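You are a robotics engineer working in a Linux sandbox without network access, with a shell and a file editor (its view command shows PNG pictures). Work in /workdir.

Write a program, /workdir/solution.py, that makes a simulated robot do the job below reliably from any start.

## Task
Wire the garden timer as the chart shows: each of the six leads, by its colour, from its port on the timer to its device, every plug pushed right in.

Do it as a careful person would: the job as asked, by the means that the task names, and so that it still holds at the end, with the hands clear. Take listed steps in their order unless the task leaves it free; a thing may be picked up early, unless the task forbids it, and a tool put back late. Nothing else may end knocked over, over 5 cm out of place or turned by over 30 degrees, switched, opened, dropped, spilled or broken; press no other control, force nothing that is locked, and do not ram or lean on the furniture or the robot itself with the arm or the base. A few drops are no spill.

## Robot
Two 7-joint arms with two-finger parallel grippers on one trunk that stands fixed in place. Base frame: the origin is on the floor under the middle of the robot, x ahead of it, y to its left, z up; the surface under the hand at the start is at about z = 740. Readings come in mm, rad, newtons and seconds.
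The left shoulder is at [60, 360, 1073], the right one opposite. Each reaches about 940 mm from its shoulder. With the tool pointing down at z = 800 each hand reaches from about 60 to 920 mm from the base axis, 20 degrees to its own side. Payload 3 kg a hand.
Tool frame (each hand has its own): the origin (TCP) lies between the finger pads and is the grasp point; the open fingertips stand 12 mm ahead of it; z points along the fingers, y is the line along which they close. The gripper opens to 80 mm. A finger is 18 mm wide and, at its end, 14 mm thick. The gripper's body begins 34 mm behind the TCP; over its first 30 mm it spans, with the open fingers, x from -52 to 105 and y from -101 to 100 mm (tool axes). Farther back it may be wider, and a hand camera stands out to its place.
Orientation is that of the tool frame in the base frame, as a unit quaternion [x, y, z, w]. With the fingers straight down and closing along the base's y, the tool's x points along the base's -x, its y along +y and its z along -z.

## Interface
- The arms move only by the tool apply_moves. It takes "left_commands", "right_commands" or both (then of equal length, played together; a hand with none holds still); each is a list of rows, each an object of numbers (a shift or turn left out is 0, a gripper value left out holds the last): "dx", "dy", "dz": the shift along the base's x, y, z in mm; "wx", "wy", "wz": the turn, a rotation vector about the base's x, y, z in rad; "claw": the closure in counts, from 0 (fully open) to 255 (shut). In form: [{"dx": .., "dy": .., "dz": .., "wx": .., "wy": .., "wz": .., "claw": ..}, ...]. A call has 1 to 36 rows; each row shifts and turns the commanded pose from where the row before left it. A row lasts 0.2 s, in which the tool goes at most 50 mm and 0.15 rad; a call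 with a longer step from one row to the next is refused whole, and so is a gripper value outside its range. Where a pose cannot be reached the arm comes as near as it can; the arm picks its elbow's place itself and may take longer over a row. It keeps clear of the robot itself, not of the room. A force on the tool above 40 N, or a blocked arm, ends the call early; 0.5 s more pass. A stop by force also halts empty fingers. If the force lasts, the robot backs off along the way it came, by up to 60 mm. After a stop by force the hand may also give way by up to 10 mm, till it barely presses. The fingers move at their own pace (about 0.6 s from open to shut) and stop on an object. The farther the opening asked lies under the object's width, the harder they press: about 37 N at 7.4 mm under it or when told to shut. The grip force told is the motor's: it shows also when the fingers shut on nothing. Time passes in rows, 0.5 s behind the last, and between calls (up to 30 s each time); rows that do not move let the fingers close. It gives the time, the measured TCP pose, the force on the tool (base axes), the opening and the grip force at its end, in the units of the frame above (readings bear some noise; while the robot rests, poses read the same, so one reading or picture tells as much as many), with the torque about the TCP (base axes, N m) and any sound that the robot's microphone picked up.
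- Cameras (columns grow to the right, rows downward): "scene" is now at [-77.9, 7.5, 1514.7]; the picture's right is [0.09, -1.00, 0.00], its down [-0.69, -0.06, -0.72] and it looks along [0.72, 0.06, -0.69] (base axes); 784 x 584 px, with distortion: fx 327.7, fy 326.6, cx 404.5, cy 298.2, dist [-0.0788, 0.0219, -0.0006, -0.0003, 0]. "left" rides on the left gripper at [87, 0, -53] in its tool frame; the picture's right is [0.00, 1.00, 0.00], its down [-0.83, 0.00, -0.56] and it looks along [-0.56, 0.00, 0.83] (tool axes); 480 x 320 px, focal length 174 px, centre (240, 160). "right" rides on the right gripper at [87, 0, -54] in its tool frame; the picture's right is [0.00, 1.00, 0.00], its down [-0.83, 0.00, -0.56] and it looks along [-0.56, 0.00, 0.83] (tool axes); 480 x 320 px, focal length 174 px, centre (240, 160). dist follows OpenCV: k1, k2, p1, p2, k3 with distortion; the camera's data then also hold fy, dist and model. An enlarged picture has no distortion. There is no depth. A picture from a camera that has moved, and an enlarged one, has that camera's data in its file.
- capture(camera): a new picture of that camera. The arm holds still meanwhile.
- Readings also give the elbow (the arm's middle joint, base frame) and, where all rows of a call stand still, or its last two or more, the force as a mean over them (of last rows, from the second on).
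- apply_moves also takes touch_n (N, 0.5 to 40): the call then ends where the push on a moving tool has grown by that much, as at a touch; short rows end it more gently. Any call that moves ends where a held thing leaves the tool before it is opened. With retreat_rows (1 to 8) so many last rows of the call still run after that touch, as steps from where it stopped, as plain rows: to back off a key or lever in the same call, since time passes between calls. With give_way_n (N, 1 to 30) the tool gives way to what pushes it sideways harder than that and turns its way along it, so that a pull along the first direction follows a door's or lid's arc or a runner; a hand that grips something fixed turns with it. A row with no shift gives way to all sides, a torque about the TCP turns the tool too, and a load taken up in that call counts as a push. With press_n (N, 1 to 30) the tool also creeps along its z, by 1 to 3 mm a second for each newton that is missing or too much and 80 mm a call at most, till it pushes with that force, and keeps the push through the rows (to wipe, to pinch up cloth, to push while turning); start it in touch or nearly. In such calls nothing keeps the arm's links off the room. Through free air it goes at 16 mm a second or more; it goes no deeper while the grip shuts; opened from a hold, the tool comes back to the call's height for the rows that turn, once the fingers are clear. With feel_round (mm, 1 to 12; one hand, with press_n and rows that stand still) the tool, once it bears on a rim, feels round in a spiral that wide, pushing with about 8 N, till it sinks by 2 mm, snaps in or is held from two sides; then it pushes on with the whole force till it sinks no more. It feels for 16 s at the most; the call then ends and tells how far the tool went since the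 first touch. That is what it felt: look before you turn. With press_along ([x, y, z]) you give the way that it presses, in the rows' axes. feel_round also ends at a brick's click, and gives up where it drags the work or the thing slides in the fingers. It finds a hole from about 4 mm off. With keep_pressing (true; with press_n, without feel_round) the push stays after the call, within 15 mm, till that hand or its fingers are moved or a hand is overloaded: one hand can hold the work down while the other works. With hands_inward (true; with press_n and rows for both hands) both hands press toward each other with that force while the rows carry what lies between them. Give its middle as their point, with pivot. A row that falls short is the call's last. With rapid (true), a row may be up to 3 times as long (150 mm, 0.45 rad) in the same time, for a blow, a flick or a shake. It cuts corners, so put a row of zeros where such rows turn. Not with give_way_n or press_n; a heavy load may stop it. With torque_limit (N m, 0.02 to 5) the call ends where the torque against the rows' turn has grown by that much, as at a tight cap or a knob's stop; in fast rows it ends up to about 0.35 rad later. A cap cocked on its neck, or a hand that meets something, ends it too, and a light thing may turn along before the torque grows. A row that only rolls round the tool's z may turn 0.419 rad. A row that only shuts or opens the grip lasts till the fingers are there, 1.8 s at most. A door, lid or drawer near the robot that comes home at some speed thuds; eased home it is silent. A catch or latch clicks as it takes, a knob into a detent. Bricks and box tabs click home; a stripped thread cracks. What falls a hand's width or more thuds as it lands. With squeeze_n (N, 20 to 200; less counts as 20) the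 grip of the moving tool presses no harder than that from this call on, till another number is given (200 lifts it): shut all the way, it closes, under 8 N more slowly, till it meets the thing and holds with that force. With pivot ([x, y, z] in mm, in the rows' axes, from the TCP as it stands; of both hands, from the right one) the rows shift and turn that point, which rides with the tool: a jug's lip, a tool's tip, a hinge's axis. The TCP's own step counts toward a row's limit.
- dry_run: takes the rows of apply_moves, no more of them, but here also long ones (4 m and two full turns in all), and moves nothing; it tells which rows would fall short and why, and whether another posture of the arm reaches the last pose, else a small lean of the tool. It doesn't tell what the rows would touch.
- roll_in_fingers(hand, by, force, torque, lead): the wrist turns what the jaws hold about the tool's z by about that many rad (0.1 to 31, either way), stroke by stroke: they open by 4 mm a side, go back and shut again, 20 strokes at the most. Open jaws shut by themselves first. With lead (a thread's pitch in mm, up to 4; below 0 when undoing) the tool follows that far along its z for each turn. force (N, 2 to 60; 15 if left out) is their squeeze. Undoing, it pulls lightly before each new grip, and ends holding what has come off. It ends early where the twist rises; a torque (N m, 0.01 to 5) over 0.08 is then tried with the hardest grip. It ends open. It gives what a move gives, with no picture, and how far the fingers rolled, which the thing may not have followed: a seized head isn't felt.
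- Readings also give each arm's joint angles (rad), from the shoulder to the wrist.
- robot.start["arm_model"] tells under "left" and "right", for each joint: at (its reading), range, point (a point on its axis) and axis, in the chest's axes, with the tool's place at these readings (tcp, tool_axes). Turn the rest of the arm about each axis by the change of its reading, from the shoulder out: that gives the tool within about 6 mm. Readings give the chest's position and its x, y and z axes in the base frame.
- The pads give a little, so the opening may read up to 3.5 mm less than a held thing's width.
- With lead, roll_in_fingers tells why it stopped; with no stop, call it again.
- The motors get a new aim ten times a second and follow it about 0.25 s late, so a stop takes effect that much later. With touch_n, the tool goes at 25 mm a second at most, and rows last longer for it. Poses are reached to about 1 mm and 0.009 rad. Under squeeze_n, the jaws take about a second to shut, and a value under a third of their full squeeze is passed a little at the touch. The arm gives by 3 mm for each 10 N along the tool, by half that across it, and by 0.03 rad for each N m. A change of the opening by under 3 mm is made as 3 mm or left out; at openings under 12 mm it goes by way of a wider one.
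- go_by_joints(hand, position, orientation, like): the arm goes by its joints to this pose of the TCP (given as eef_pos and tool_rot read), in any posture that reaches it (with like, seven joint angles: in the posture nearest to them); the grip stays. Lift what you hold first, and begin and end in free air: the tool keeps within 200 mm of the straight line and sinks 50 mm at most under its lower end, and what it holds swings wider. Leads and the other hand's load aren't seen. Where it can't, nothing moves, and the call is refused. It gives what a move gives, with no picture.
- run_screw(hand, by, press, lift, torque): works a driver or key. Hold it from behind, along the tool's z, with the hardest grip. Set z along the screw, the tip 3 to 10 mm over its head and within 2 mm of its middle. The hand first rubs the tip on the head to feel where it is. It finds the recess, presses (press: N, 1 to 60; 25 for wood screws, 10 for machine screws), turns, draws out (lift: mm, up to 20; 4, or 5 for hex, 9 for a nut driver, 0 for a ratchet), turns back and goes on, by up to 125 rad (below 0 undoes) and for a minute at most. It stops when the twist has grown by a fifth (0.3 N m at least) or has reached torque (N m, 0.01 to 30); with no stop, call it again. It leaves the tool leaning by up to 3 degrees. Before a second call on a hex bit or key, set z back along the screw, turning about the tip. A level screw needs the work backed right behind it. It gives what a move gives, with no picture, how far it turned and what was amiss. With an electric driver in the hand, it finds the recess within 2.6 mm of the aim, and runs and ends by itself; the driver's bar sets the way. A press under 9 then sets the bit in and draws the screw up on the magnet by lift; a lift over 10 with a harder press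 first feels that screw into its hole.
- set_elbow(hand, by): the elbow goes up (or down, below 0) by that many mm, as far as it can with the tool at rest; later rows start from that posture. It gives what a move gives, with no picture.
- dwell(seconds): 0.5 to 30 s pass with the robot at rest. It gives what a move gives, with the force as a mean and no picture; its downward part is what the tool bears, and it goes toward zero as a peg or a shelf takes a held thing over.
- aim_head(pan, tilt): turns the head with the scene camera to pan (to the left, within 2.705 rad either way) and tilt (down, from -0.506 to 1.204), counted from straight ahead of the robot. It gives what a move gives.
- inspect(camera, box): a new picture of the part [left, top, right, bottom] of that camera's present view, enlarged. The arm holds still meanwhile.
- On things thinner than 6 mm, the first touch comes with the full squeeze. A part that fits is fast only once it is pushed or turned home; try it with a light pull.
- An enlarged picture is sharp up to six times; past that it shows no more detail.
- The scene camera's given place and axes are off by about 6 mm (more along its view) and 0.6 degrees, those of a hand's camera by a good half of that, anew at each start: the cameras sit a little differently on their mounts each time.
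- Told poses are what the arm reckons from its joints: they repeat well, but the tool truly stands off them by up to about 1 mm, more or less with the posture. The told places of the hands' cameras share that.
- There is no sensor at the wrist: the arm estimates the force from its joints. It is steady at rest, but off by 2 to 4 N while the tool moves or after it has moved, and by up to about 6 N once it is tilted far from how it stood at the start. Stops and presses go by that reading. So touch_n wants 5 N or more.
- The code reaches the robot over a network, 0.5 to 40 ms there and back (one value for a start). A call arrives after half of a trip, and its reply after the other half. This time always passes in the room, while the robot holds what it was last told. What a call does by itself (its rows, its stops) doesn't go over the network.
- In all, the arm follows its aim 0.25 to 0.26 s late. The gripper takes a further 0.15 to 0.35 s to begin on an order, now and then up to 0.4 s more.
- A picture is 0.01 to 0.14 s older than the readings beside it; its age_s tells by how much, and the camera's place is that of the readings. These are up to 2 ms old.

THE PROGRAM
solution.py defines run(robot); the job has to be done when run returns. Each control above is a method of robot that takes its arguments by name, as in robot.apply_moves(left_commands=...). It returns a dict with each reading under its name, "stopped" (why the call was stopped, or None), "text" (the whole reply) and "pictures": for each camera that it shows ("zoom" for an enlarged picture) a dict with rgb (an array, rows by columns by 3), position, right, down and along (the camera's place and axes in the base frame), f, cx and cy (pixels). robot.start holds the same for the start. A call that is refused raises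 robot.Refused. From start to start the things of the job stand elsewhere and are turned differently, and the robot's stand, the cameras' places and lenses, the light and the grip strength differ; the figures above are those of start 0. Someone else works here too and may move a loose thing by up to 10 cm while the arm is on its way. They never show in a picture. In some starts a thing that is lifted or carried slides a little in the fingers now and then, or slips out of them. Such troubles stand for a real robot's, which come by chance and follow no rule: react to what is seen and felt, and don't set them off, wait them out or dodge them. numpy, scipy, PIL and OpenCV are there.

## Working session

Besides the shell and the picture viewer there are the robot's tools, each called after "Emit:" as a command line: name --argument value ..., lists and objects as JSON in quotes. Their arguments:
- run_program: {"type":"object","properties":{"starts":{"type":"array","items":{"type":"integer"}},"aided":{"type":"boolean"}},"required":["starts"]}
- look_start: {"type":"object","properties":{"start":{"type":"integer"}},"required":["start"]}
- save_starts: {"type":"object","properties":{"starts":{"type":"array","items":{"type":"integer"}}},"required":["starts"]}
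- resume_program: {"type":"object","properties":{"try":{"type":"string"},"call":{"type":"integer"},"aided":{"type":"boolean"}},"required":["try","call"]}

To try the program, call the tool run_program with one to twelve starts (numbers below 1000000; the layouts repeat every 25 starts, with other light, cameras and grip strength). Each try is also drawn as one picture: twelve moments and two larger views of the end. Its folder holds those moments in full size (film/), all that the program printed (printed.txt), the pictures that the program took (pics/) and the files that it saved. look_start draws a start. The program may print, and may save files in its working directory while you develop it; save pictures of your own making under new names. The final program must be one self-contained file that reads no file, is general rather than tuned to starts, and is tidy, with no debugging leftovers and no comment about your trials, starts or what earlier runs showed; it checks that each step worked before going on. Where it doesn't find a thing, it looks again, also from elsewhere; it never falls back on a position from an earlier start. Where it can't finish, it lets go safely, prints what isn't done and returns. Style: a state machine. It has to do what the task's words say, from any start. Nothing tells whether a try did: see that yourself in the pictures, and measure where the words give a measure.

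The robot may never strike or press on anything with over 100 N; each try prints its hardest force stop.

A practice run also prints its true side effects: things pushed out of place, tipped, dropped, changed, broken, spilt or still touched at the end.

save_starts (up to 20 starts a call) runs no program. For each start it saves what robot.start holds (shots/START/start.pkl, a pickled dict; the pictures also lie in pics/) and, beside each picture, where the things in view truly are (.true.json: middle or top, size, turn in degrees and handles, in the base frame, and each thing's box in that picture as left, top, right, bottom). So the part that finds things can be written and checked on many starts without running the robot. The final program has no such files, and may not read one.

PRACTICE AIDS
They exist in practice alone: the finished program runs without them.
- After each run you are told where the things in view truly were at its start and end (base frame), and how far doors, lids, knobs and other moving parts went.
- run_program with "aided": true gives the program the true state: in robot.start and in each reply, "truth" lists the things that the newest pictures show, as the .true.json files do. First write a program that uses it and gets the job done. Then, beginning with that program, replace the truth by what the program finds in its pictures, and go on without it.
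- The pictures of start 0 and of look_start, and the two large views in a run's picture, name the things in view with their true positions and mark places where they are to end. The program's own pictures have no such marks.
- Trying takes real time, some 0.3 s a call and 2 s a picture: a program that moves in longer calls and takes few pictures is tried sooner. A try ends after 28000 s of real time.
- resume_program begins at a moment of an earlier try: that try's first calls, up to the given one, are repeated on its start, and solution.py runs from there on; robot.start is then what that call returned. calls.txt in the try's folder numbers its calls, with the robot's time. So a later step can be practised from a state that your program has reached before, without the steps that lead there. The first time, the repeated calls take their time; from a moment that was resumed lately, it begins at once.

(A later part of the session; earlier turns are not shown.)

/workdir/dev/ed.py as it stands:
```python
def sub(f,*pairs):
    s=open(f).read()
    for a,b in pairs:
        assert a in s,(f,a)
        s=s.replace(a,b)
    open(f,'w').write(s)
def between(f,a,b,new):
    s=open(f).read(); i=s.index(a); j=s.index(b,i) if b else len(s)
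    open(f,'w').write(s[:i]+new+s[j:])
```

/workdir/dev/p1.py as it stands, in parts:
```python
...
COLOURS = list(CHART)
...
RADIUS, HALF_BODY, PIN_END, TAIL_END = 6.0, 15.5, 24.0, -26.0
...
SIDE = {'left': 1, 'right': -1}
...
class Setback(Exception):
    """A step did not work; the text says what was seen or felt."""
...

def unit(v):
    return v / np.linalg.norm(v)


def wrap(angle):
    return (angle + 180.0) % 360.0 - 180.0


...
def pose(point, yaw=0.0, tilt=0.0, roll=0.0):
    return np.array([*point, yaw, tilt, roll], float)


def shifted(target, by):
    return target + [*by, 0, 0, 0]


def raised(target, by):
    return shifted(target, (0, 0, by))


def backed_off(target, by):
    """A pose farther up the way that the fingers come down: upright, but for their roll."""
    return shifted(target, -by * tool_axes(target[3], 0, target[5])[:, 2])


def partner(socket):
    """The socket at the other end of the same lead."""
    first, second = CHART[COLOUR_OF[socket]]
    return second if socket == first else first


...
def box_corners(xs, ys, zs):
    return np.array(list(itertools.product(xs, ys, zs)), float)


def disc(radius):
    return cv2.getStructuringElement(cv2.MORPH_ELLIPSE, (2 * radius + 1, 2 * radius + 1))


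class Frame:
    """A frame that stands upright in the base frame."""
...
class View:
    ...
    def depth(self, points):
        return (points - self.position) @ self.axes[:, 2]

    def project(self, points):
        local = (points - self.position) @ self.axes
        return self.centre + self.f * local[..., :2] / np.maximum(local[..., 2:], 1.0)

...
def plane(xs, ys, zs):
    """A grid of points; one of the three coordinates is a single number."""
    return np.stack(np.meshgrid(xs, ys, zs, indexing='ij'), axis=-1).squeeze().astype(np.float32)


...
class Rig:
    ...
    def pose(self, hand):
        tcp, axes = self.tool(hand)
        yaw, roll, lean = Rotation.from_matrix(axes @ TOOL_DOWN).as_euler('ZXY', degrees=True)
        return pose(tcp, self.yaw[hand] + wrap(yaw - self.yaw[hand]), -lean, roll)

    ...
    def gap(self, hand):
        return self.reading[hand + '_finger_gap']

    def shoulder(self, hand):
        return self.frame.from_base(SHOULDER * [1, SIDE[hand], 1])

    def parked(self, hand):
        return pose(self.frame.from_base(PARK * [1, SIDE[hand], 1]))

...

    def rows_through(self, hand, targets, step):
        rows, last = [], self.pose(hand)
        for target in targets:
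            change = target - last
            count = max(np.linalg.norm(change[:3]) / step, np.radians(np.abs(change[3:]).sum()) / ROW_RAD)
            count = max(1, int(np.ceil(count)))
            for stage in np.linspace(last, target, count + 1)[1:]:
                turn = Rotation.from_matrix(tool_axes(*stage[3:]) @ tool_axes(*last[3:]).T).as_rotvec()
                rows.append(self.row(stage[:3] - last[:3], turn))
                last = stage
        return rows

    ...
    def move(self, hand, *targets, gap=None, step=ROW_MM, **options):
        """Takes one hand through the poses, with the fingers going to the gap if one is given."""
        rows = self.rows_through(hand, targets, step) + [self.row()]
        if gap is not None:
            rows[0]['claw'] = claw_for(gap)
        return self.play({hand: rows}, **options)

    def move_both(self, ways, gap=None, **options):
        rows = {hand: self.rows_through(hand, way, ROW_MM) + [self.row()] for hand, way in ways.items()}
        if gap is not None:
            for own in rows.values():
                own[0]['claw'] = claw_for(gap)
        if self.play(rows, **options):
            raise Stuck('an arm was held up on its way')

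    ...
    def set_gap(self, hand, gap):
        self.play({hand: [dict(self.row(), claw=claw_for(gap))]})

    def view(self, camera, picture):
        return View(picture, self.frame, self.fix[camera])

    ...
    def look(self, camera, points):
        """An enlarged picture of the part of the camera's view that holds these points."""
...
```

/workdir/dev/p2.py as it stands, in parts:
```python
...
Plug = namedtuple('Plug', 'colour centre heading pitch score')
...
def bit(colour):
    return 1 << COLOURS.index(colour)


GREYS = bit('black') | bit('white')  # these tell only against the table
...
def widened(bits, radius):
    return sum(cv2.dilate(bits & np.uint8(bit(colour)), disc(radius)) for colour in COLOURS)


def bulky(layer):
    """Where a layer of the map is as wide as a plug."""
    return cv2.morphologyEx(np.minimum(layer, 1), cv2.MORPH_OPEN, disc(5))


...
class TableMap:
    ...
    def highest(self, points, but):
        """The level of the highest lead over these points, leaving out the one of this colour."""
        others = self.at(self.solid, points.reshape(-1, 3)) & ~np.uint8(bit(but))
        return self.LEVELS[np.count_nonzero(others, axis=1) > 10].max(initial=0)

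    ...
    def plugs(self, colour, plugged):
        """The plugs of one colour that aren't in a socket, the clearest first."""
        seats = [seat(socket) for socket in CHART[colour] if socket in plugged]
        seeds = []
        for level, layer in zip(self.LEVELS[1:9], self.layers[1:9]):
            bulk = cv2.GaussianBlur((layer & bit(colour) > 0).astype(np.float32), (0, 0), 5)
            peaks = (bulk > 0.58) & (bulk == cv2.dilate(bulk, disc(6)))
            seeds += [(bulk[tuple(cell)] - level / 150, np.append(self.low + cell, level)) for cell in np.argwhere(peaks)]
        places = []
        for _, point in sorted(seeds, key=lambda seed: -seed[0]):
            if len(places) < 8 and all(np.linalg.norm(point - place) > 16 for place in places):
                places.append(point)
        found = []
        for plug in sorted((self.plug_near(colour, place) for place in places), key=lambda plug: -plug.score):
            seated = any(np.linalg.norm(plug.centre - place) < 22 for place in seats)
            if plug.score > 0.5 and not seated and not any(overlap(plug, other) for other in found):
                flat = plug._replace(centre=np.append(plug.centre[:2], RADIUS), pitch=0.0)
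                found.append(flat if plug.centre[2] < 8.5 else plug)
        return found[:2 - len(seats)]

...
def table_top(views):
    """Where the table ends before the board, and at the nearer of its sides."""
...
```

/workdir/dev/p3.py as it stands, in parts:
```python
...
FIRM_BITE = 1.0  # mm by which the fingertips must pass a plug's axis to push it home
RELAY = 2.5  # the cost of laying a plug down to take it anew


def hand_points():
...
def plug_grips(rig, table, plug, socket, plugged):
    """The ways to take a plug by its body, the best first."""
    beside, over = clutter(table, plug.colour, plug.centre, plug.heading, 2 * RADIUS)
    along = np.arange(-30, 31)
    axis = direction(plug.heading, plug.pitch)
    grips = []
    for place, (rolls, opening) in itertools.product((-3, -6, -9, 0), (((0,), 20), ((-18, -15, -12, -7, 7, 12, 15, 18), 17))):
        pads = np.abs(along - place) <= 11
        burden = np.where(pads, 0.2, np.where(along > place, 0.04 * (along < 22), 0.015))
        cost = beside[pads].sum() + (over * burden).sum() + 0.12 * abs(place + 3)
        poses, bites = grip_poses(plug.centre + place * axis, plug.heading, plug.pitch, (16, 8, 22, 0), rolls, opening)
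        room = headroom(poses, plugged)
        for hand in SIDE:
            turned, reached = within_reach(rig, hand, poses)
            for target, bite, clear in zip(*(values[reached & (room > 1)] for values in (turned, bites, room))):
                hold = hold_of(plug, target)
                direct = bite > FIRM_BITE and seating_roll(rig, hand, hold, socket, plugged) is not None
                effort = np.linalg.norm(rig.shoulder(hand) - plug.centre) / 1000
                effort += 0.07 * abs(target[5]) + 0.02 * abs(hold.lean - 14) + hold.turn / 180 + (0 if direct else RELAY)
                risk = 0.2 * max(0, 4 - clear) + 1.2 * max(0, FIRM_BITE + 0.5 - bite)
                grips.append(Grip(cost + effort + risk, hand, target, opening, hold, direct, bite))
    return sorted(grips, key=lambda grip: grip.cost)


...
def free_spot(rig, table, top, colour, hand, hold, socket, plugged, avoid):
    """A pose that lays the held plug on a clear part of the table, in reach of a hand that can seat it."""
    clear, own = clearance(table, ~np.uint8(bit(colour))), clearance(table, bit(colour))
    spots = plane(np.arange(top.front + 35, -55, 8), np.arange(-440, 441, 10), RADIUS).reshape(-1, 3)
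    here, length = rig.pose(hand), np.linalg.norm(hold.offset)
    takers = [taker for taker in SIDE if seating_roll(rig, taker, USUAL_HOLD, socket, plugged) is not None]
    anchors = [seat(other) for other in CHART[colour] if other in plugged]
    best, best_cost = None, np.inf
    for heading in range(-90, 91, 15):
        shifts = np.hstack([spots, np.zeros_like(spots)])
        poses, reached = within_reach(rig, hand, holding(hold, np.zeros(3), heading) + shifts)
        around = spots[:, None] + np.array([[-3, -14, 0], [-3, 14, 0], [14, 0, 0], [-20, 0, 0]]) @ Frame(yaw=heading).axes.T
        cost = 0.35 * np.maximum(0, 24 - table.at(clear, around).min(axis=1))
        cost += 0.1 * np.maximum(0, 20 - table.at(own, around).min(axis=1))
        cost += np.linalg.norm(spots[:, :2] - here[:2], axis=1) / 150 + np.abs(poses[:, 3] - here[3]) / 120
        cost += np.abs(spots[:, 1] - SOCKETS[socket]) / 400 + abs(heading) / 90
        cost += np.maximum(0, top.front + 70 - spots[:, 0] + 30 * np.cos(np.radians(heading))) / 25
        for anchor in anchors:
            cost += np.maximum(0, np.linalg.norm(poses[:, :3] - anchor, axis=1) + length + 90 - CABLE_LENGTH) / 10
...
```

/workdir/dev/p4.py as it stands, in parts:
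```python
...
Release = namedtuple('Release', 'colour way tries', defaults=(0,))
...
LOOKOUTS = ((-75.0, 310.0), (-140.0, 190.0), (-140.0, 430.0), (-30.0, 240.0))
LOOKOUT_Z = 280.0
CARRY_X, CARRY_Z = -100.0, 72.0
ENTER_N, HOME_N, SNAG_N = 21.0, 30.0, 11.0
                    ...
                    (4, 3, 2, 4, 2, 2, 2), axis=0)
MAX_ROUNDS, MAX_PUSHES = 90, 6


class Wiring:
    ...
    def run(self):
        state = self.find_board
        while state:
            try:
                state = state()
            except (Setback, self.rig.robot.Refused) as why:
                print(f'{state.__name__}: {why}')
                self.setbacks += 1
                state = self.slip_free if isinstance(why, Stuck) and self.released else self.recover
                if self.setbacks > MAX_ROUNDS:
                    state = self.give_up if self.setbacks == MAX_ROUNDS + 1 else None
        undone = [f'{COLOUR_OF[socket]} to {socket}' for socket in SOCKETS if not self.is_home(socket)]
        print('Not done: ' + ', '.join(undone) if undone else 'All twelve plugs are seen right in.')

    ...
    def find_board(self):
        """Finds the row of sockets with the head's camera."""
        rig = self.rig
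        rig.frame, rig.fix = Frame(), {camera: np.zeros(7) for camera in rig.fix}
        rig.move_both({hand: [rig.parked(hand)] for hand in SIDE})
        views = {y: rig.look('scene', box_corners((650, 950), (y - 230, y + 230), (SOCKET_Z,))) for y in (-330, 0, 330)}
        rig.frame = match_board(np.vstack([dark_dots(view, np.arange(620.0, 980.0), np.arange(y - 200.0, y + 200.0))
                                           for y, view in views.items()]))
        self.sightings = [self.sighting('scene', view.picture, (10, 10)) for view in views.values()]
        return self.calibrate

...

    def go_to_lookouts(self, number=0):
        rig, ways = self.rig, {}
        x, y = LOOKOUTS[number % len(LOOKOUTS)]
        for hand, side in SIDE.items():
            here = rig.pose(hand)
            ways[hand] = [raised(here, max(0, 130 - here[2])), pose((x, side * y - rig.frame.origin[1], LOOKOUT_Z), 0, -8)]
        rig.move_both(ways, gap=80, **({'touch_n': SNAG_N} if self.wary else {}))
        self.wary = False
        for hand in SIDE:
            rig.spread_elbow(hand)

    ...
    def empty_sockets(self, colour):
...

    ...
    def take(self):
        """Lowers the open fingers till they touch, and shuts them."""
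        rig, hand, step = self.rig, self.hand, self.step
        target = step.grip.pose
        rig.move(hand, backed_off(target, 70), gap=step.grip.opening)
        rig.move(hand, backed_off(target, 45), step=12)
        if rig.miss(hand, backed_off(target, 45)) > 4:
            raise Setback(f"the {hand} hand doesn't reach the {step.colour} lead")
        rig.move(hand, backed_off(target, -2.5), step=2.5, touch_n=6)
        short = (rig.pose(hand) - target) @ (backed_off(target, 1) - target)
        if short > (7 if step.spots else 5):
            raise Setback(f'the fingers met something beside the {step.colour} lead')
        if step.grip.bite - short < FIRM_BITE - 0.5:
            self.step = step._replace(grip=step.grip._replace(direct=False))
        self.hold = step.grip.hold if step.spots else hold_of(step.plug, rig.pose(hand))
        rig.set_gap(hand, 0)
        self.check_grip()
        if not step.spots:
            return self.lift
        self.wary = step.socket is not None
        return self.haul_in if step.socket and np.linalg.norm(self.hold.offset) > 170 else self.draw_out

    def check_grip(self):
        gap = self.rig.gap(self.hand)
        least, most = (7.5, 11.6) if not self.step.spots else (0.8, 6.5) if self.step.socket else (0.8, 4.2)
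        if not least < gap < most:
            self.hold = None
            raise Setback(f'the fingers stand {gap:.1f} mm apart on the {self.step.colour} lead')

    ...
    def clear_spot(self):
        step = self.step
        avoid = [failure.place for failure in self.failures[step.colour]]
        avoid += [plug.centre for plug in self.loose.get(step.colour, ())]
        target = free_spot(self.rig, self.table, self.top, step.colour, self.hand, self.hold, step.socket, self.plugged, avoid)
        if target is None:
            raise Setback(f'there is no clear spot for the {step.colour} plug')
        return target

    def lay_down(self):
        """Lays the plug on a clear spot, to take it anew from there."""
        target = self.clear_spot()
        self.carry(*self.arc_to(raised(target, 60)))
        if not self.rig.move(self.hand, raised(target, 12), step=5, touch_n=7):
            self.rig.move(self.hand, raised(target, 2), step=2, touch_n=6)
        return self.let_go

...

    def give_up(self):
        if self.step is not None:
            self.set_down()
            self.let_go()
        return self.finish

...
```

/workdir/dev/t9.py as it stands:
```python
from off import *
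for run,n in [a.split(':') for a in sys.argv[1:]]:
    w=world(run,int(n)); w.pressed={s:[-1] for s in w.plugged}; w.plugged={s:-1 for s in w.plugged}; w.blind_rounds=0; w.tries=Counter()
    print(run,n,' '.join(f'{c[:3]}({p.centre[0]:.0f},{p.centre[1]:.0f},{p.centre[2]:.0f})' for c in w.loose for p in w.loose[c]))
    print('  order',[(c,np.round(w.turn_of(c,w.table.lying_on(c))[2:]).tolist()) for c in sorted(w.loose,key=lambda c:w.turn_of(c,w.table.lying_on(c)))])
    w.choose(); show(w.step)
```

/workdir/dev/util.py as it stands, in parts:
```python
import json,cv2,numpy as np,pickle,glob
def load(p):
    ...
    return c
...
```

```bash
cd /workdir/dev && cat show.py; python3 - <<'E'
import cv2,numpy as np
d='/workdir/runs/030_start29/'
W=1200
f=lambda i:cv2.resize(i,(W,int(i.shape[0]*W/i.shape[1])))
cv2.imwrite('v/a.png',np.vstack([f(cv2.imread(d+n)) for n in ('top15.jpg','near15.jpg','near16.jpg','near17.jpg','top36.jpg')]))
E
grep -A8 'survey R15 ' /workdir/runs/030_start29/log.txt | cut -c1-250 | tail -7; grep -n -A8 '^394 ' /workdir/runs/030_start28/calls.txt
```

```text
import sys,glob
from util import *
d=sys.argv[1]; n=int(sys.argv[2]); s=float(sys.argv[3])
fs=[f for p in sys.argv[4:] for f in sorted(glob.glob(f'/workdir/runs/{d}/{p}'))]
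ims=[]
for f in fs:
    im=cv2.imread(f)[...,::-1].copy(); cv2.putText(im,f.split('/')[-1][:-4],(3,14),0,0.5,(255,0,255),1); ims.append(im)
grid(ims,n,'/workdir/dev/v/a.png',s)
#583 t904 4s approach green->LAWN left cost 5.4/2.2 direct [-164.6, 18.2, 13.7, 11.5, 13.0, 0.0] plug [-160.1, 19.1, 6.6] h12 p-3 s0.92 
#589 t911 5s take [-164.0, 17.2, 18.8, 11.6, 13.0, 0.4] gap 20.2 F [1.0, 0.2, 3.0]  !!! the fingers met something beside the green lead
#592 t911 0s recover  
#592 t914 3s let_go  
#594 t933 15s survey R16 in 7 yel325:1.00/-1.7 blu169:0.99/-2.0 gre90:1.00/-2.4 yel54:0.69/-2.4 red18:0.93/-1.9 blu-18:0.40/0.6 red-247:1.00/-1.0 | gre(-161,17,6 h9 0.80) whi(-120,192,6 h-66 0.78) whi(-131,114,6 h-72 0.58) bla(-47,-102,6 h87 0.78) bl
#608 t933 0s choose green->LAWN left cost 8.2/4.2 direct [-163.1, 16.7, 14.0, 9.0, 16.0, 0.0] plug [-160.8, 17.0, 6.0] h9 p0 s0.80 cover whi<blu2,yel2 bla<red2,blu1 
#608 t942 5s approach green->LAWN left cost 14.1/1.9 direct [-164.6, 16.1, 13.7, 9.8, 12.5, 0.0] plug [-160.1, 16.9, 6.4] h10 p-4 s0.93 
394:394 617.2 s inspect
395-395 623.0 s apply_moves
396-396 623.0 s inspect
397-397 624.4 s apply_moves
398-398 624.4 s inspect
399-399 625.7 s apply_moves
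400-400 625.8 s inspect
401-401 626.8 s apply_moves
402-402 628.1 s apply_moves
```

View /workdir/dev/v/a.png

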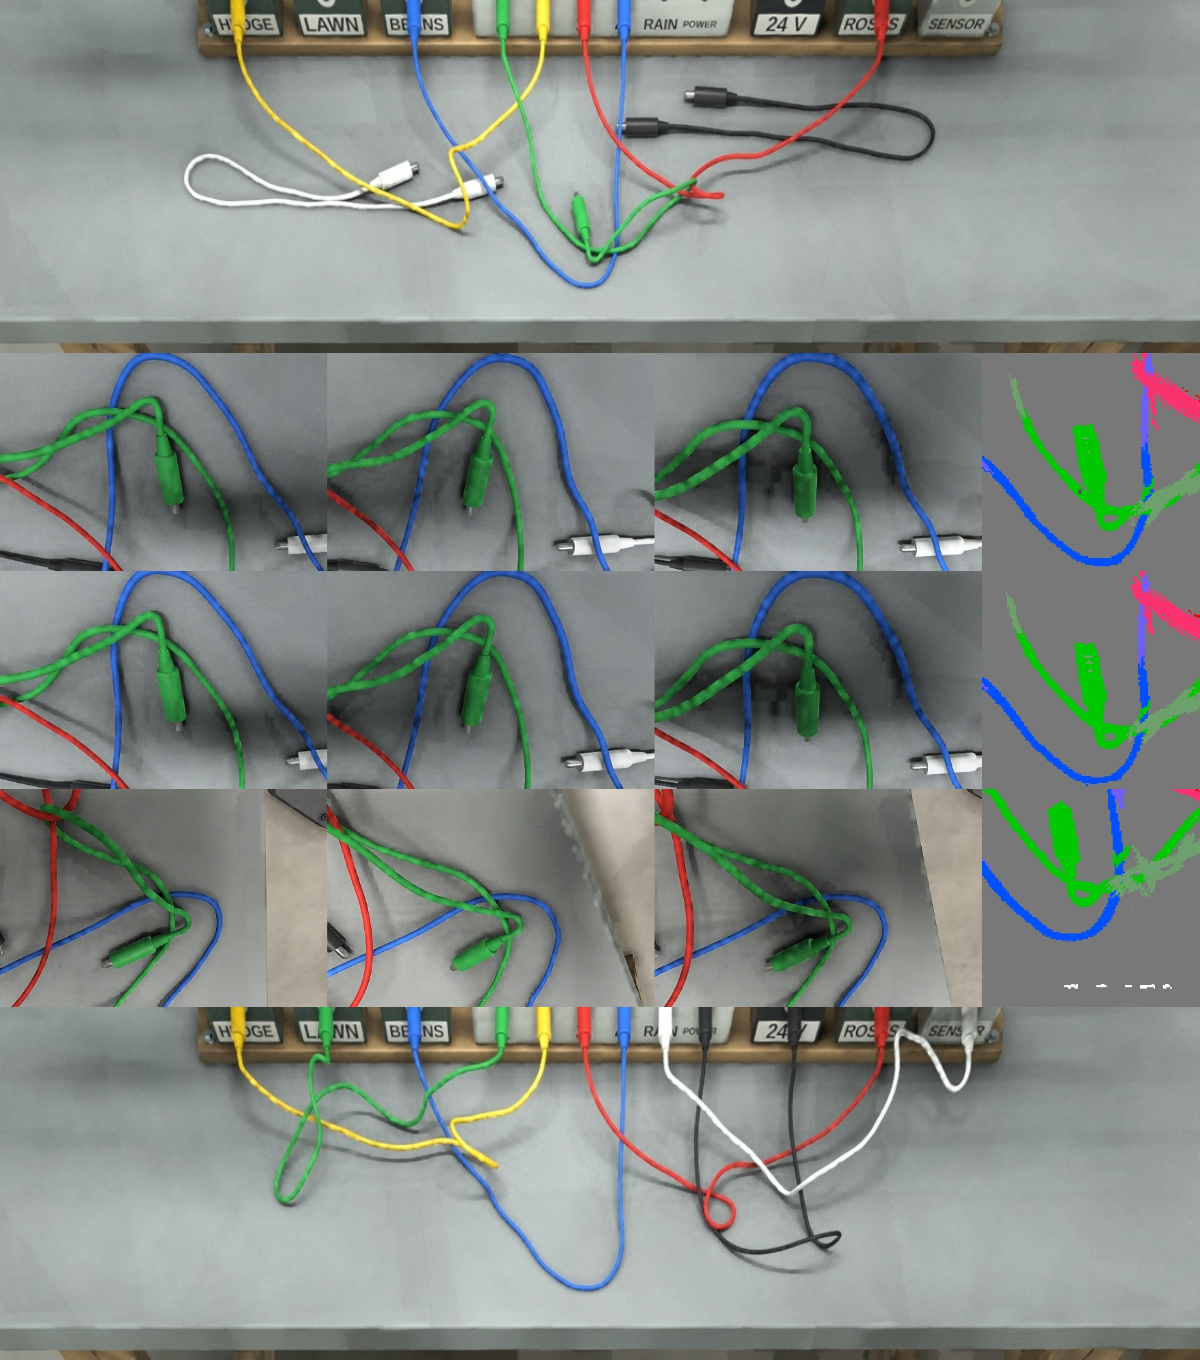

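```bash
cd /workdir && sed -n 400,408p runs/030_start28/calls.txt; cat > solution.py <<'E'
def run(robot):
    print(robot.start['right_eef_pos'], robot.start['right_finger_gap'], robot.start['right_contact_force'])
    r = robot.apply_moves(right_commands=[dict(dz=-2.5)]*19+[dict(dz=0)], touch_n=6)
    print(r['stopped']); print(r['right_eef_pos'], r['right_contact_force'], r['right_moment'])
    r = robot.apply_moves(right_commands=[dict(dz=2.5)]*3+[dict(dz=0)]*2)
    for i in range(11):
        r = robot.apply_moves(right_commands=[dict(dz=-1)]+[dict(dz=0)]*2)
        print(r['right_eef_pos'], r['right_contact_force'], r['stopped'])
        if r['stopped'] or abs(r['right_contact_force'][2])>15: break
E
```

```text
400 625.8 s inspect
401 626.8 s apply_moves
402 628.1 s apply_moves
403 632.5 s apply_moves
404 633.5 s apply_moves
405 640.6 s apply_moves
406 648.4 s apply_moves
407 656.1 s apply_moves
408 663.8 s apply_moves
```

Emit:
resume_program --try "030_start28" --call 402

```text
start 28: the program ran to its end; ended at 647 s after 13 calls; force stops 0; side effects: none; picture: runs/031_start28/film.png
truly, at the start (base frame, mm): green lead middle [709.0, -293.0, 742.0]; green plug middle [680.0, -128.0, 746.0], turned 175.0 degrees; green plug middle [719.0, -189.0, 746.0], turned -178.0 degrees; yellow lead middle [539.0, 286.0, 740.0]; yellow plug middle [593.0, 127.0, 746.0], turned -155.0 degrees; yellow plug middle [596.0, 200.0, 746.0], turned -155.0 degrees; red lead middle [667.0, 252.0, 744.0]; red plug middle [708.0, 97.0, 746.0], turned -171.0 degrees; red plug middle [728.0, 167.0, 746.0], turned 13.0 degrees; blue lead middle [556.0, -245.0, 742.0]; blue plug middle [608.0, -86.0, 746.0], turned -23.0 degrees; blue plug middle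 [613.0, -159.0, 746.0], turned -21.0 degrees; white lead middle [684.0, 270.0, 742.0]; white plug middle [651.0, 106.0, 746.0], turned 171.0 degrees; white plug middle [691.0, 167.0, 746.0], turned 145.0 degrees; black lead middle [682.0, -145.0, 743.0]
truly, at the end (base frame, mm): green lead middle [709.0, -293.0, 742.0]; green plug middle [680.0, -128.0, 746.0], turned 175.0 degrees; green plug middle [719.0, -189.0, 746.0], turned -178.0 degrees; yellow lead middle [699.0, 187.0, 780.0]; yellow plug middle [761.0, 53.0, 787.0], turned 98.0 degrees; yellow plug middle [762.0, 324.0, 787.0], turned 95.0 degrees; red lead middle [657.0, -85.0, 767.0]; red plug middle [761.0, 18.0, 787.0], turned 100.0 degrees; red plug middle [762.0, -247.0, 787.0], turned -84.0 degrees; blue lead middle [556.0, -245.0, 742.0]; blue plug middle [608.0, -86.0, 746.0], turned -23.0 degrees; blue plug middle [613.0, -159.0, 746.0], turned -21.0 degrees; white lead middle [676.0, 328.0, 742.0]; white plug middle [615.0, 175.0, 746.0], turned -3.0 degrees; white plug middle [617.0, 248.0, 746.0], turned 127.0 degrees; black lead middle [683.0, -149.0, 743.0]
[530.9, -343.5, 795.9] 14.0 [-0.7, -0.3, 1.5]
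stopped in row 20 (right hand): the force on the tool changed by as much as was asked; the commanded pose now lies on the row's line, as far along as the tool got
[531.0, -344.0, 752.2] [-0.4, -1.7, 3.6] [0.14, 0.33, 0.24]
[531.3, -343.3, 759.2] [-0.1, -0.1, 1.2] None
[531.4, -343.4, 757.9] [0.3, -0.4, 0.8] None
[531.4, -343.4, 756.8] [0.7, 0.0, 1.0] None
[531.5, -343.5, 755.9] [0.3, -0.3, 1.3] None
[531.2, -343.6, 754.8] [0.1, -0.3, 1.2] None
[531.4, -343.6, 753.8] [0.0, 0.1, 1.6] None
[531.3, -343.5, 752.9] [-0.4, 0.3, 1.2] None
[531.3, -343.5, 752.4] [-0.1, 0.1, 2.8] None
[531.3, -343.5, 752.4] [-0.4, 0.1, 4.3] None
[531.3, -343.5, 752.4] [-1.3, 0.1, 6.9] None
[531.3, -343.5, 752.4] [-2.0, -0.1, 9.8] None
```

```bash
cd /workdir/dev && python3 - <<'E'
from ed import *
sub('p1.py',
('''    def rows_through(self, hand, targets, step):
        rows, last = [], self.pose(hand)
        for target in targets:
''','''    def rows_through(self, hand, targets, steps):
        rows, last = [], self.pose(hand)
        for target, step in zip(targets, np.broadcast_to(steps, len(targets))):
'''),
('''        """Takes one hand through the poses, with the fingers going to the gap if one is given."""
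''','''        """Takes one hand through the poses, with the fingers going to the gap if one is given.
        step is the length of a row, for all of the way or for each part of it."""
'''))
sub('p4.py',
('''        rig.move(hand, backed_off(target, -2.5), step=2.5, touch_n=6)
''','''        rig.move(hand, backed_off(target, 12), backed_off(target, -2.5), step=(2.5, 1.3), touch_n=6)
'''),
('(7 if step.spots else 5)','(7 if step.spots else 6)'),
('(0.8, 6.5) if self.step.socket else (0.8, 4.2)','(0.5, 6.5) if self.step.socket else (0.5, 4.2)'),
('''        if not self.rig.move(self.hand, raised(target, 12), step=5, touch_n=7):
            self.rig.move(self.hand, raised(target, 2), step=2, touch_n=6)
''','''        self.rig.move(self.hand, raised(target, 14), raised(target, 2), step=(5, 1.5), touch_n=7)
'''),
('''        rig.set_gap(hand, 0)
        if not 3.5 < rig.gap(hand) < 11.6:
''','''        rig.set_gap(hand, 0)
        if rig.gap(hand) < 0.5:
            del self.plugged[socket]
        if not 3.5 < rig.gap(hand) < 11.6:
'''))
E
cat p1.py p2.py p3.py p4.py > /tmp/all.py; awk 'length>120{print FILENAME":"FNR": "$0}' p?.py; python3 - <<'E'
import ast,re,collections
s=open('/tmp/all.py').read(); t=ast.parse(s)
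names=set()
for n in ast.walk(t):
    if isinstance(n,(ast.FunctionDef,ast.ClassDef)): names.add(n.name)
    if isinstance(n,ast.Name) and isinstance(n.ctx,ast.Store): names.add(n.id)
    if isinstance(n,ast.Attribute) and isinstance(n.ctx,ast.Store): names.add(n.attr)
    if isinstance(n,ast.arg): names.add(n.arg)
print([n for n in names if len(re.findall(r'\b'+n+r'\b',s))<2])
for f in ast.walk(t):
    if isinstance(f,ast.FunctionDef):
        st={n.id for n in ast.walk(f) if isinstance(n,ast.Name) and isinstance(n.ctx,ast.Store)}|{a.arg for a in f.args.args}
        ld={n.id for n in ast.walk(f) if isinstance(n,ast.Name) and isinstance(n.ctx,ast.Load)}
        if st-ld-{'_'}: print(f.name,st-ld)
E
```

```text
p1.py:381:             parts.append(((view.project(holes) - [uv for _, uv in found]) * view.depth(holes)[:, None] / view.f).ravel())
p2.py:91:         wide = widened(bits, max(1, round(0.6 * self.scale))) | widened(bits & np.uint8(GREYS), round(1 + 0.8 * self.scale))
p2.py:124:                 points.append((end * HALF_BODY, side * RADIUS * across, RADIUS * up, end, side * across * 0.5, up * 0.5))
p2.py:173:     return Plug(guess.colour, np.maximum(found[0, :3], (-np.inf, -np.inf, RADIUS)), wrap(found[0, 3]), found[0, 4], score)
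p2.py:226:         for low, layer in zip(self.LEVELS, (*self.layers[:2], self.layers[2] * bulky(self.layers[2]))[:2 + (level > 10)]):
p2.py:271:                 area, other = max((np.count_nonzero(filling & bit(other)), other) for other in COLOURS if other != colour)
p2.py:284:             seeds += [(bulk[tuple(cell)] - level / 150, np.append(self.low + cell, level)) for cell in np.argwhere(peaks)]
p2.py:317:             _, distinct = np.unique(np.round(np.column_stack([ends / 2, headings / 10])[order]), axis=0, return_index=True)
p3.py:112:     for place, (rolls, opening) in itertools.product((-3, -6, -9, 0), (((0,), 20), ((-18, -15, -12, -7, 7, 12, 15, 18), 17))):
p3.py:124:                 effort += 0.07 * abs(target[5]) + 0.02 * abs(hold.lean - 14) + hold.turn / 180 + (0 if direct else RELAY)
p3.py:194:         around = spots[:, None] + np.array([[-3, -14, 0], [-3, 14, 0], [14, 0, 0], [-20, 0, 0]]) @ Frame(yaw=heading).axes.T
p4.py:13: # Where the hands look at the table from: x in the board's frame and y from the robot's middle; the first is the usual place.
p4.py:104:         self.top = table_top([rig.look(camera, box_corners((-350, -20), (y - 260, y + 260), (0,))) for camera, y in parts])
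p4.py:112:             ways[hand] = [raised(here, max(0, 130 - here[2])), pose((x, side * y - rig.frame.origin[1], LOOKOUT_Z), 0, -8)]
p4.py:131:         self.loose = {colour: self.table.plugs(colour, self.plugged) for colour in COLOURS if self.empty_sockets(colour)}
p4.py:355:         rise = np.clip(np.linalg.norm(target[:2] - here[:2]) / 2 - 100, 0, 120) * (partner(self.step.socket) not in self.plugged)
p4.py:371:         way = np.linspace(here[:3], end[:3], 30)[:, None] + plane(range(-24, 25, 2), range(-24, 25, 2), 0).reshape(-1, 3)
p4.py:390:         way = [raised(shifted(target, ahead * reach), up * hang) for ahead, up in ((1, 1), (0.9, 0.75), (0.45, 0.46), (0, 0.02))]
p4.py:402:         target = free_spot(self.rig, self.table, self.top, step.colour, self.hand, self.hold, step.socket, self.plugged, avoid)
p4.py:419:         self.released = self.released or Release(self.step.colour, [pose((min(here[0], CARRY_X), here[1], 45), *here[3:5])])
p4.py:565:         rig.move_both({hand: [raised(rig.pose(hand), max(0, 130 - rig.pose(hand)[2])), rig.parked(hand)] for hand in SIDE})
['unit']
confirm_with {'layer'}
```

```bash
cd /workdir/dev && python3 - <<'E'
from ed import *
sub('p1.py',
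('''def unit(v):
    return v / np.linalg.norm(v)


''',''),
('''            parts.append(((view.project(holes) - [uv for _, uv in found]) * view.depth(holes)[:, None] / view.f).ravel())
''','''            pixels = view.project(holes) - [uv for _, uv in found]
            parts.append((pixels * view.depth(holes)[:, None] / view.f).ravel())
'''))
sub('p2.py',
('''        wide = widened(bits, max(1, round(0.6 * self.scale))) | widened(bits & np.uint8(GREYS), round(1 + 0.8 * self.scale))
''','''        wide = widened(bits, max(1, round(0.6 * self.scale)))
        wide |= widened(bits & np.uint8(GREYS), round(1 + 0.8 * self.scale))
'''),
('''                points.append((end * HALF_BODY, side * RADIUS * across, RADIUS * up, end, side * across * 0.5, up * 0.5))
''','''                points.append((end * HALF_BODY, side * RADIUS * across, RADIUS * up, end, side * across / 2, up / 2))
'''),
('''    return Plug(guess.colour, np.maximum(found[0, :3], (-np.inf, -np.inf, RADIUS)), wrap(found[0, 3]), found[0, 4], score)
''','''    x, y, z, heading, pitch = found[0]
    return Plug(guess.colour, np.array([x, y, max(z, RADIUS)]), wrap(heading), pitch, score)
'''),
('''        for low, layer in zip(self.LEVELS, (*self.layers[:2], self.layers[2] * bulky(self.layers[2]))[:2 + (level > 10)]):
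''','''        plug_tops = [self.layers[2] * bulky(self.layers[2])] if level > 10 else []
        for low, layer in zip(self.LEVELS, [*self.layers[:2], *plug_tops]):
'''),
('''                area, other = max((np.count_nonzero(filling & bit(other)), other) for other in COLOURS if other != colour)
''','''                area, other = max((np.count_nonzero(filling & bit(name)), name) for name in COLOURS if name != colour)
'''),
('''            peaks = (bulk > 0.58) & (bulk == cv2.dilate(bulk, disc(6)))
            seeds += [(bulk[tuple(cell)] - level / 150, np.append(self.low + cell, level)) for cell in np.argwhere(peaks)]
''','''            peaks = np.argwhere((bulk > 0.58) & (bulk == cv2.dilate(bulk, disc(6))))
            seeds += [(bulk[tuple(cell)] - level / 150, np.append(self.low + cell, level)) for cell in peaks]
'''),
('''            _, distinct = np.unique(np.round(np.column_stack([ends / 2, headings / 10])[order]), axis=0, return_index=True)
''','''            coarse = np.round(np.column_stack([ends / 2, headings / 10]))
            _, distinct = np.unique(coarse[order], axis=0, return_index=True)
'''))
sub('p3.py',
('''    for place, (rolls, opening) in itertools.product((-3, -6, -9, 0), (((0,), 20), ((-18, -15, -12, -7, 7, 12, 15, 18), 17))):
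''','''    for place, (rolls, opening) in itertools.product((-3, -6, -9, 0), (UPRIGHT, ROLLED)):
'''),
('''RELAY = 2.5  # the cost of laying a plug down to take it anew
''','''RELAY = 2.5  # the cost of laying a plug down to take it anew
UPRIGHT, ROLLED = ((0,), 20), ((-18, -15, -12, -7, 7, 12, 15, 18), 17)  # the hand's rolls over a plug, and its opening
'''),
('''                effort = np.linalg.norm(rig.shoulder(hand) - plug.centre) / 1000
                effort += 0.07 * abs(target[5]) + 0.02 * abs(hold.lean - 14) + hold.turn / 180 + (0 if direct else RELAY)
''','''                effort = np.linalg.norm(rig.shoulder(hand) - plug.centre) / 1000 + (0 if direct else RELAY)
                effort += 0.07 * abs(target[5]) + 0.02 * abs(hold.lean - 14) + hold.turn / 180
'''),
('''        around = spots[:, None] + np.array([[-3, -14, 0], [-3, 14, 0], [14, 0, 0], [-20, 0, 0]]) @ Frame(yaw=heading).axes.T
''','''        around = spots[:, None] + footprint @ Frame(yaw=heading).axes.T
'''),
('''    best, best_cost = None, np.inf
    for heading in range(-90, 91, 15):
        shifts = np.hstack([spots, np.zeros_like(spots)])
''','''    footprint = np.array([[-3, -14, 0], [-3, 14, 0], [14, 0, 0], [-20, 0, 0]])
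    shifts = np.hstack([spots, np.zeros_like(spots)])
    best, best_cost = None, np.inf
    for heading in range(-90, 91, 15):
'''))
sub('p4.py',
('''# Where the hands look at the table from: x in the board's frame and y from the robot's middle; the first is the usual place.
''','''# Where the hands look at the table from, the usual place first: x in the board's frame, y from the robot's middle.
'''),
('''        self.top = table_top([rig.look(camera, box_corners((-350, -20), (y - 260, y + 260), (0,))) for camera, y in parts])
''','''        self.top = table_top([rig.look(camera, box_corners((-350, -20), (y - 260, y + 260), (0,)))
                              for camera, y in parts])
'''),
('''            here = rig.pose(hand)
            ways[hand] = [raised(here, max(0, 130 - here[2])), pose((x, side * y - rig.frame.origin[1], LOOKOUT_Z), 0, -8)]
''','''            ways[hand] = [self.clear_above(hand), pose((x, side * y - rig.frame.origin[1], LOOKOUT_Z), 0, -8)]
'''),
('''    def go_to_lookouts(self, number=0):
''','''    def clear_above(self, hand):
        here = self.rig.pose(hand)
        return raised(here, max(0, CLEAR_Z - here[2]))

    def go_to_lookouts(self, number=0):
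'''),
('''LOOKOUT_Z = 280.0
''','''LOOKOUT_Z, CLEAR_Z = 280.0, 130.0
'''),
('''        rig = self.rig
        rig.move_both({hand: [raised(rig.pose(hand), max(0, 130 - rig.pose(hand)[2])), rig.parked(hand)] for hand in SIDE})
''','''        """Takes both hands clear."""
        self.rig.move_both({hand: [self.clear_above(hand), self.rig.parked(hand)] for hand in SIDE})
'''),
('''        self.loose = {colour: self.table.plugs(colour, self.plugged) for colour in COLOURS if self.empty_sockets(colour)}
''','''        self.loose = {colour: self.table.plugs(colour, self.plugged) for colour in filter(self.empty_sockets, COLOURS)}
'''),
('''        rise = np.clip(np.linalg.norm(target[:2] - here[:2]) / 2 - 100, 0, 120) * (partner(self.step.socket) not in self.plugged)
''','''        first = partner(self.step.socket) not in self.plugged
        rise = np.clip(np.linalg.norm(target[:2] - here[:2]) / 2 - 100, 0, 120) if first else 0
'''),
('''        way = np.linspace(here[:3], end[:3], 30)[:, None] + plane(range(-24, 25, 2), range(-24, 25, 2), 0).reshape(-1, 3)
        rise = max(10, self.table.highest(way, self.step.colour) + 6)
''','''        fingers = plane(range(-24, 25, 2), range(-24, 25, 2), 0).reshape(-1, 1, 3)
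        rise = max(10, self.table.highest(np.linspace(here[:3], end[:3], 30) + fingers, self.step.colour) + 6)
'''),
('''        way = [raised(shifted(target, ahead * reach), up * hang) for ahead, up in ((1, 1), (0.9, 0.75), (0.45, 0.46), (0, 0.02))]
''','''        way = [raised(shifted(target, ahead * reach), up * hang) for ahead, up in LAYING]
'''),
('''MAX_ROUNDS, MAX_PUSHES = 90, 6
''','''# The way of a hand that lays a hanging cable down: toward the plugs' place and up, as shares of the whole.
LAYING = ((1, 1), (0.9, 0.75), (0.45, 0.46), (0, 0.02))
MAX_ROUNDS, MAX_PUSHES = 90, 6
'''),
('''        step = self.step
        avoid = [failure.place for failure in self.failures[step.colour]]
        avoid += [plug.centre for plug in self.loose.get(step.colour, ())]
        target = free_spot(self.rig, self.table, self.top, step.colour, self.hand, self.hold, step.socket, self.plugged, avoid)
        if target is None:
            raise Setback(f'there is no clear spot for the {step.colour} plug')
''','''        colour, socket = self.step.colour, self.step.socket
        avoid = [failure.place for failure in self.failures[colour]]
        avoid += [plug.centre for plug in self.loose.get(colour, ())]
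        target = free_spot(self.rig, self.table, self.top, colour, self.hand, self.hold, socket, self.plugged, avoid)
        if target is None:
            raise Setback(f'there is no clear spot for the {colour} plug')
'''),
('''        self.released = self.released or Release(self.step.colour, [pose((min(here[0], CARRY_X), here[1], 45), *here[3:5])])
''','''        if not self.released:
            self.released = Release(self.step.colour, [pose((min(here[0], CARRY_X), here[1], 45), *here[3:5])])
'''),
("'All twelve plugs are seen right in.'","'All twelve plugs are right in.'"),
('''    def give_up(self):
''','''    def give_up(self):
        """Lets go safely when the setbacks don't end."""
'''))
E
awk 'length>120{print FILENAME":"FNR": "$0}' p?.py; grep -n 'unit(' p?.py hook.py; timeout 300 python3 t9.py 030_start29:15 030_start29:22 | grep -v order | cut -c1-150; ./mk.sh "stop=70,keep=1"
```

```text
030_start29 15 gre(-161,19,6) whi(-120,192,6) whi(-131,114,6) bla(-47,-103,6) bla(-75,-38,6)
  green->LAWN left 3.2/3.2 direct [-163.1, 18.6, 14.0, 11.1, 16.0, 0.0]
030_start29 22 whi(-134,102,6) whi(-106,187,6) bla(-47,-103,6) bla(-75,-38,6)
  black->None right 7.1/2.1 CABLE [-88.1, -310.6, 13.1, -17.4, 8.0, 0.0]
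```

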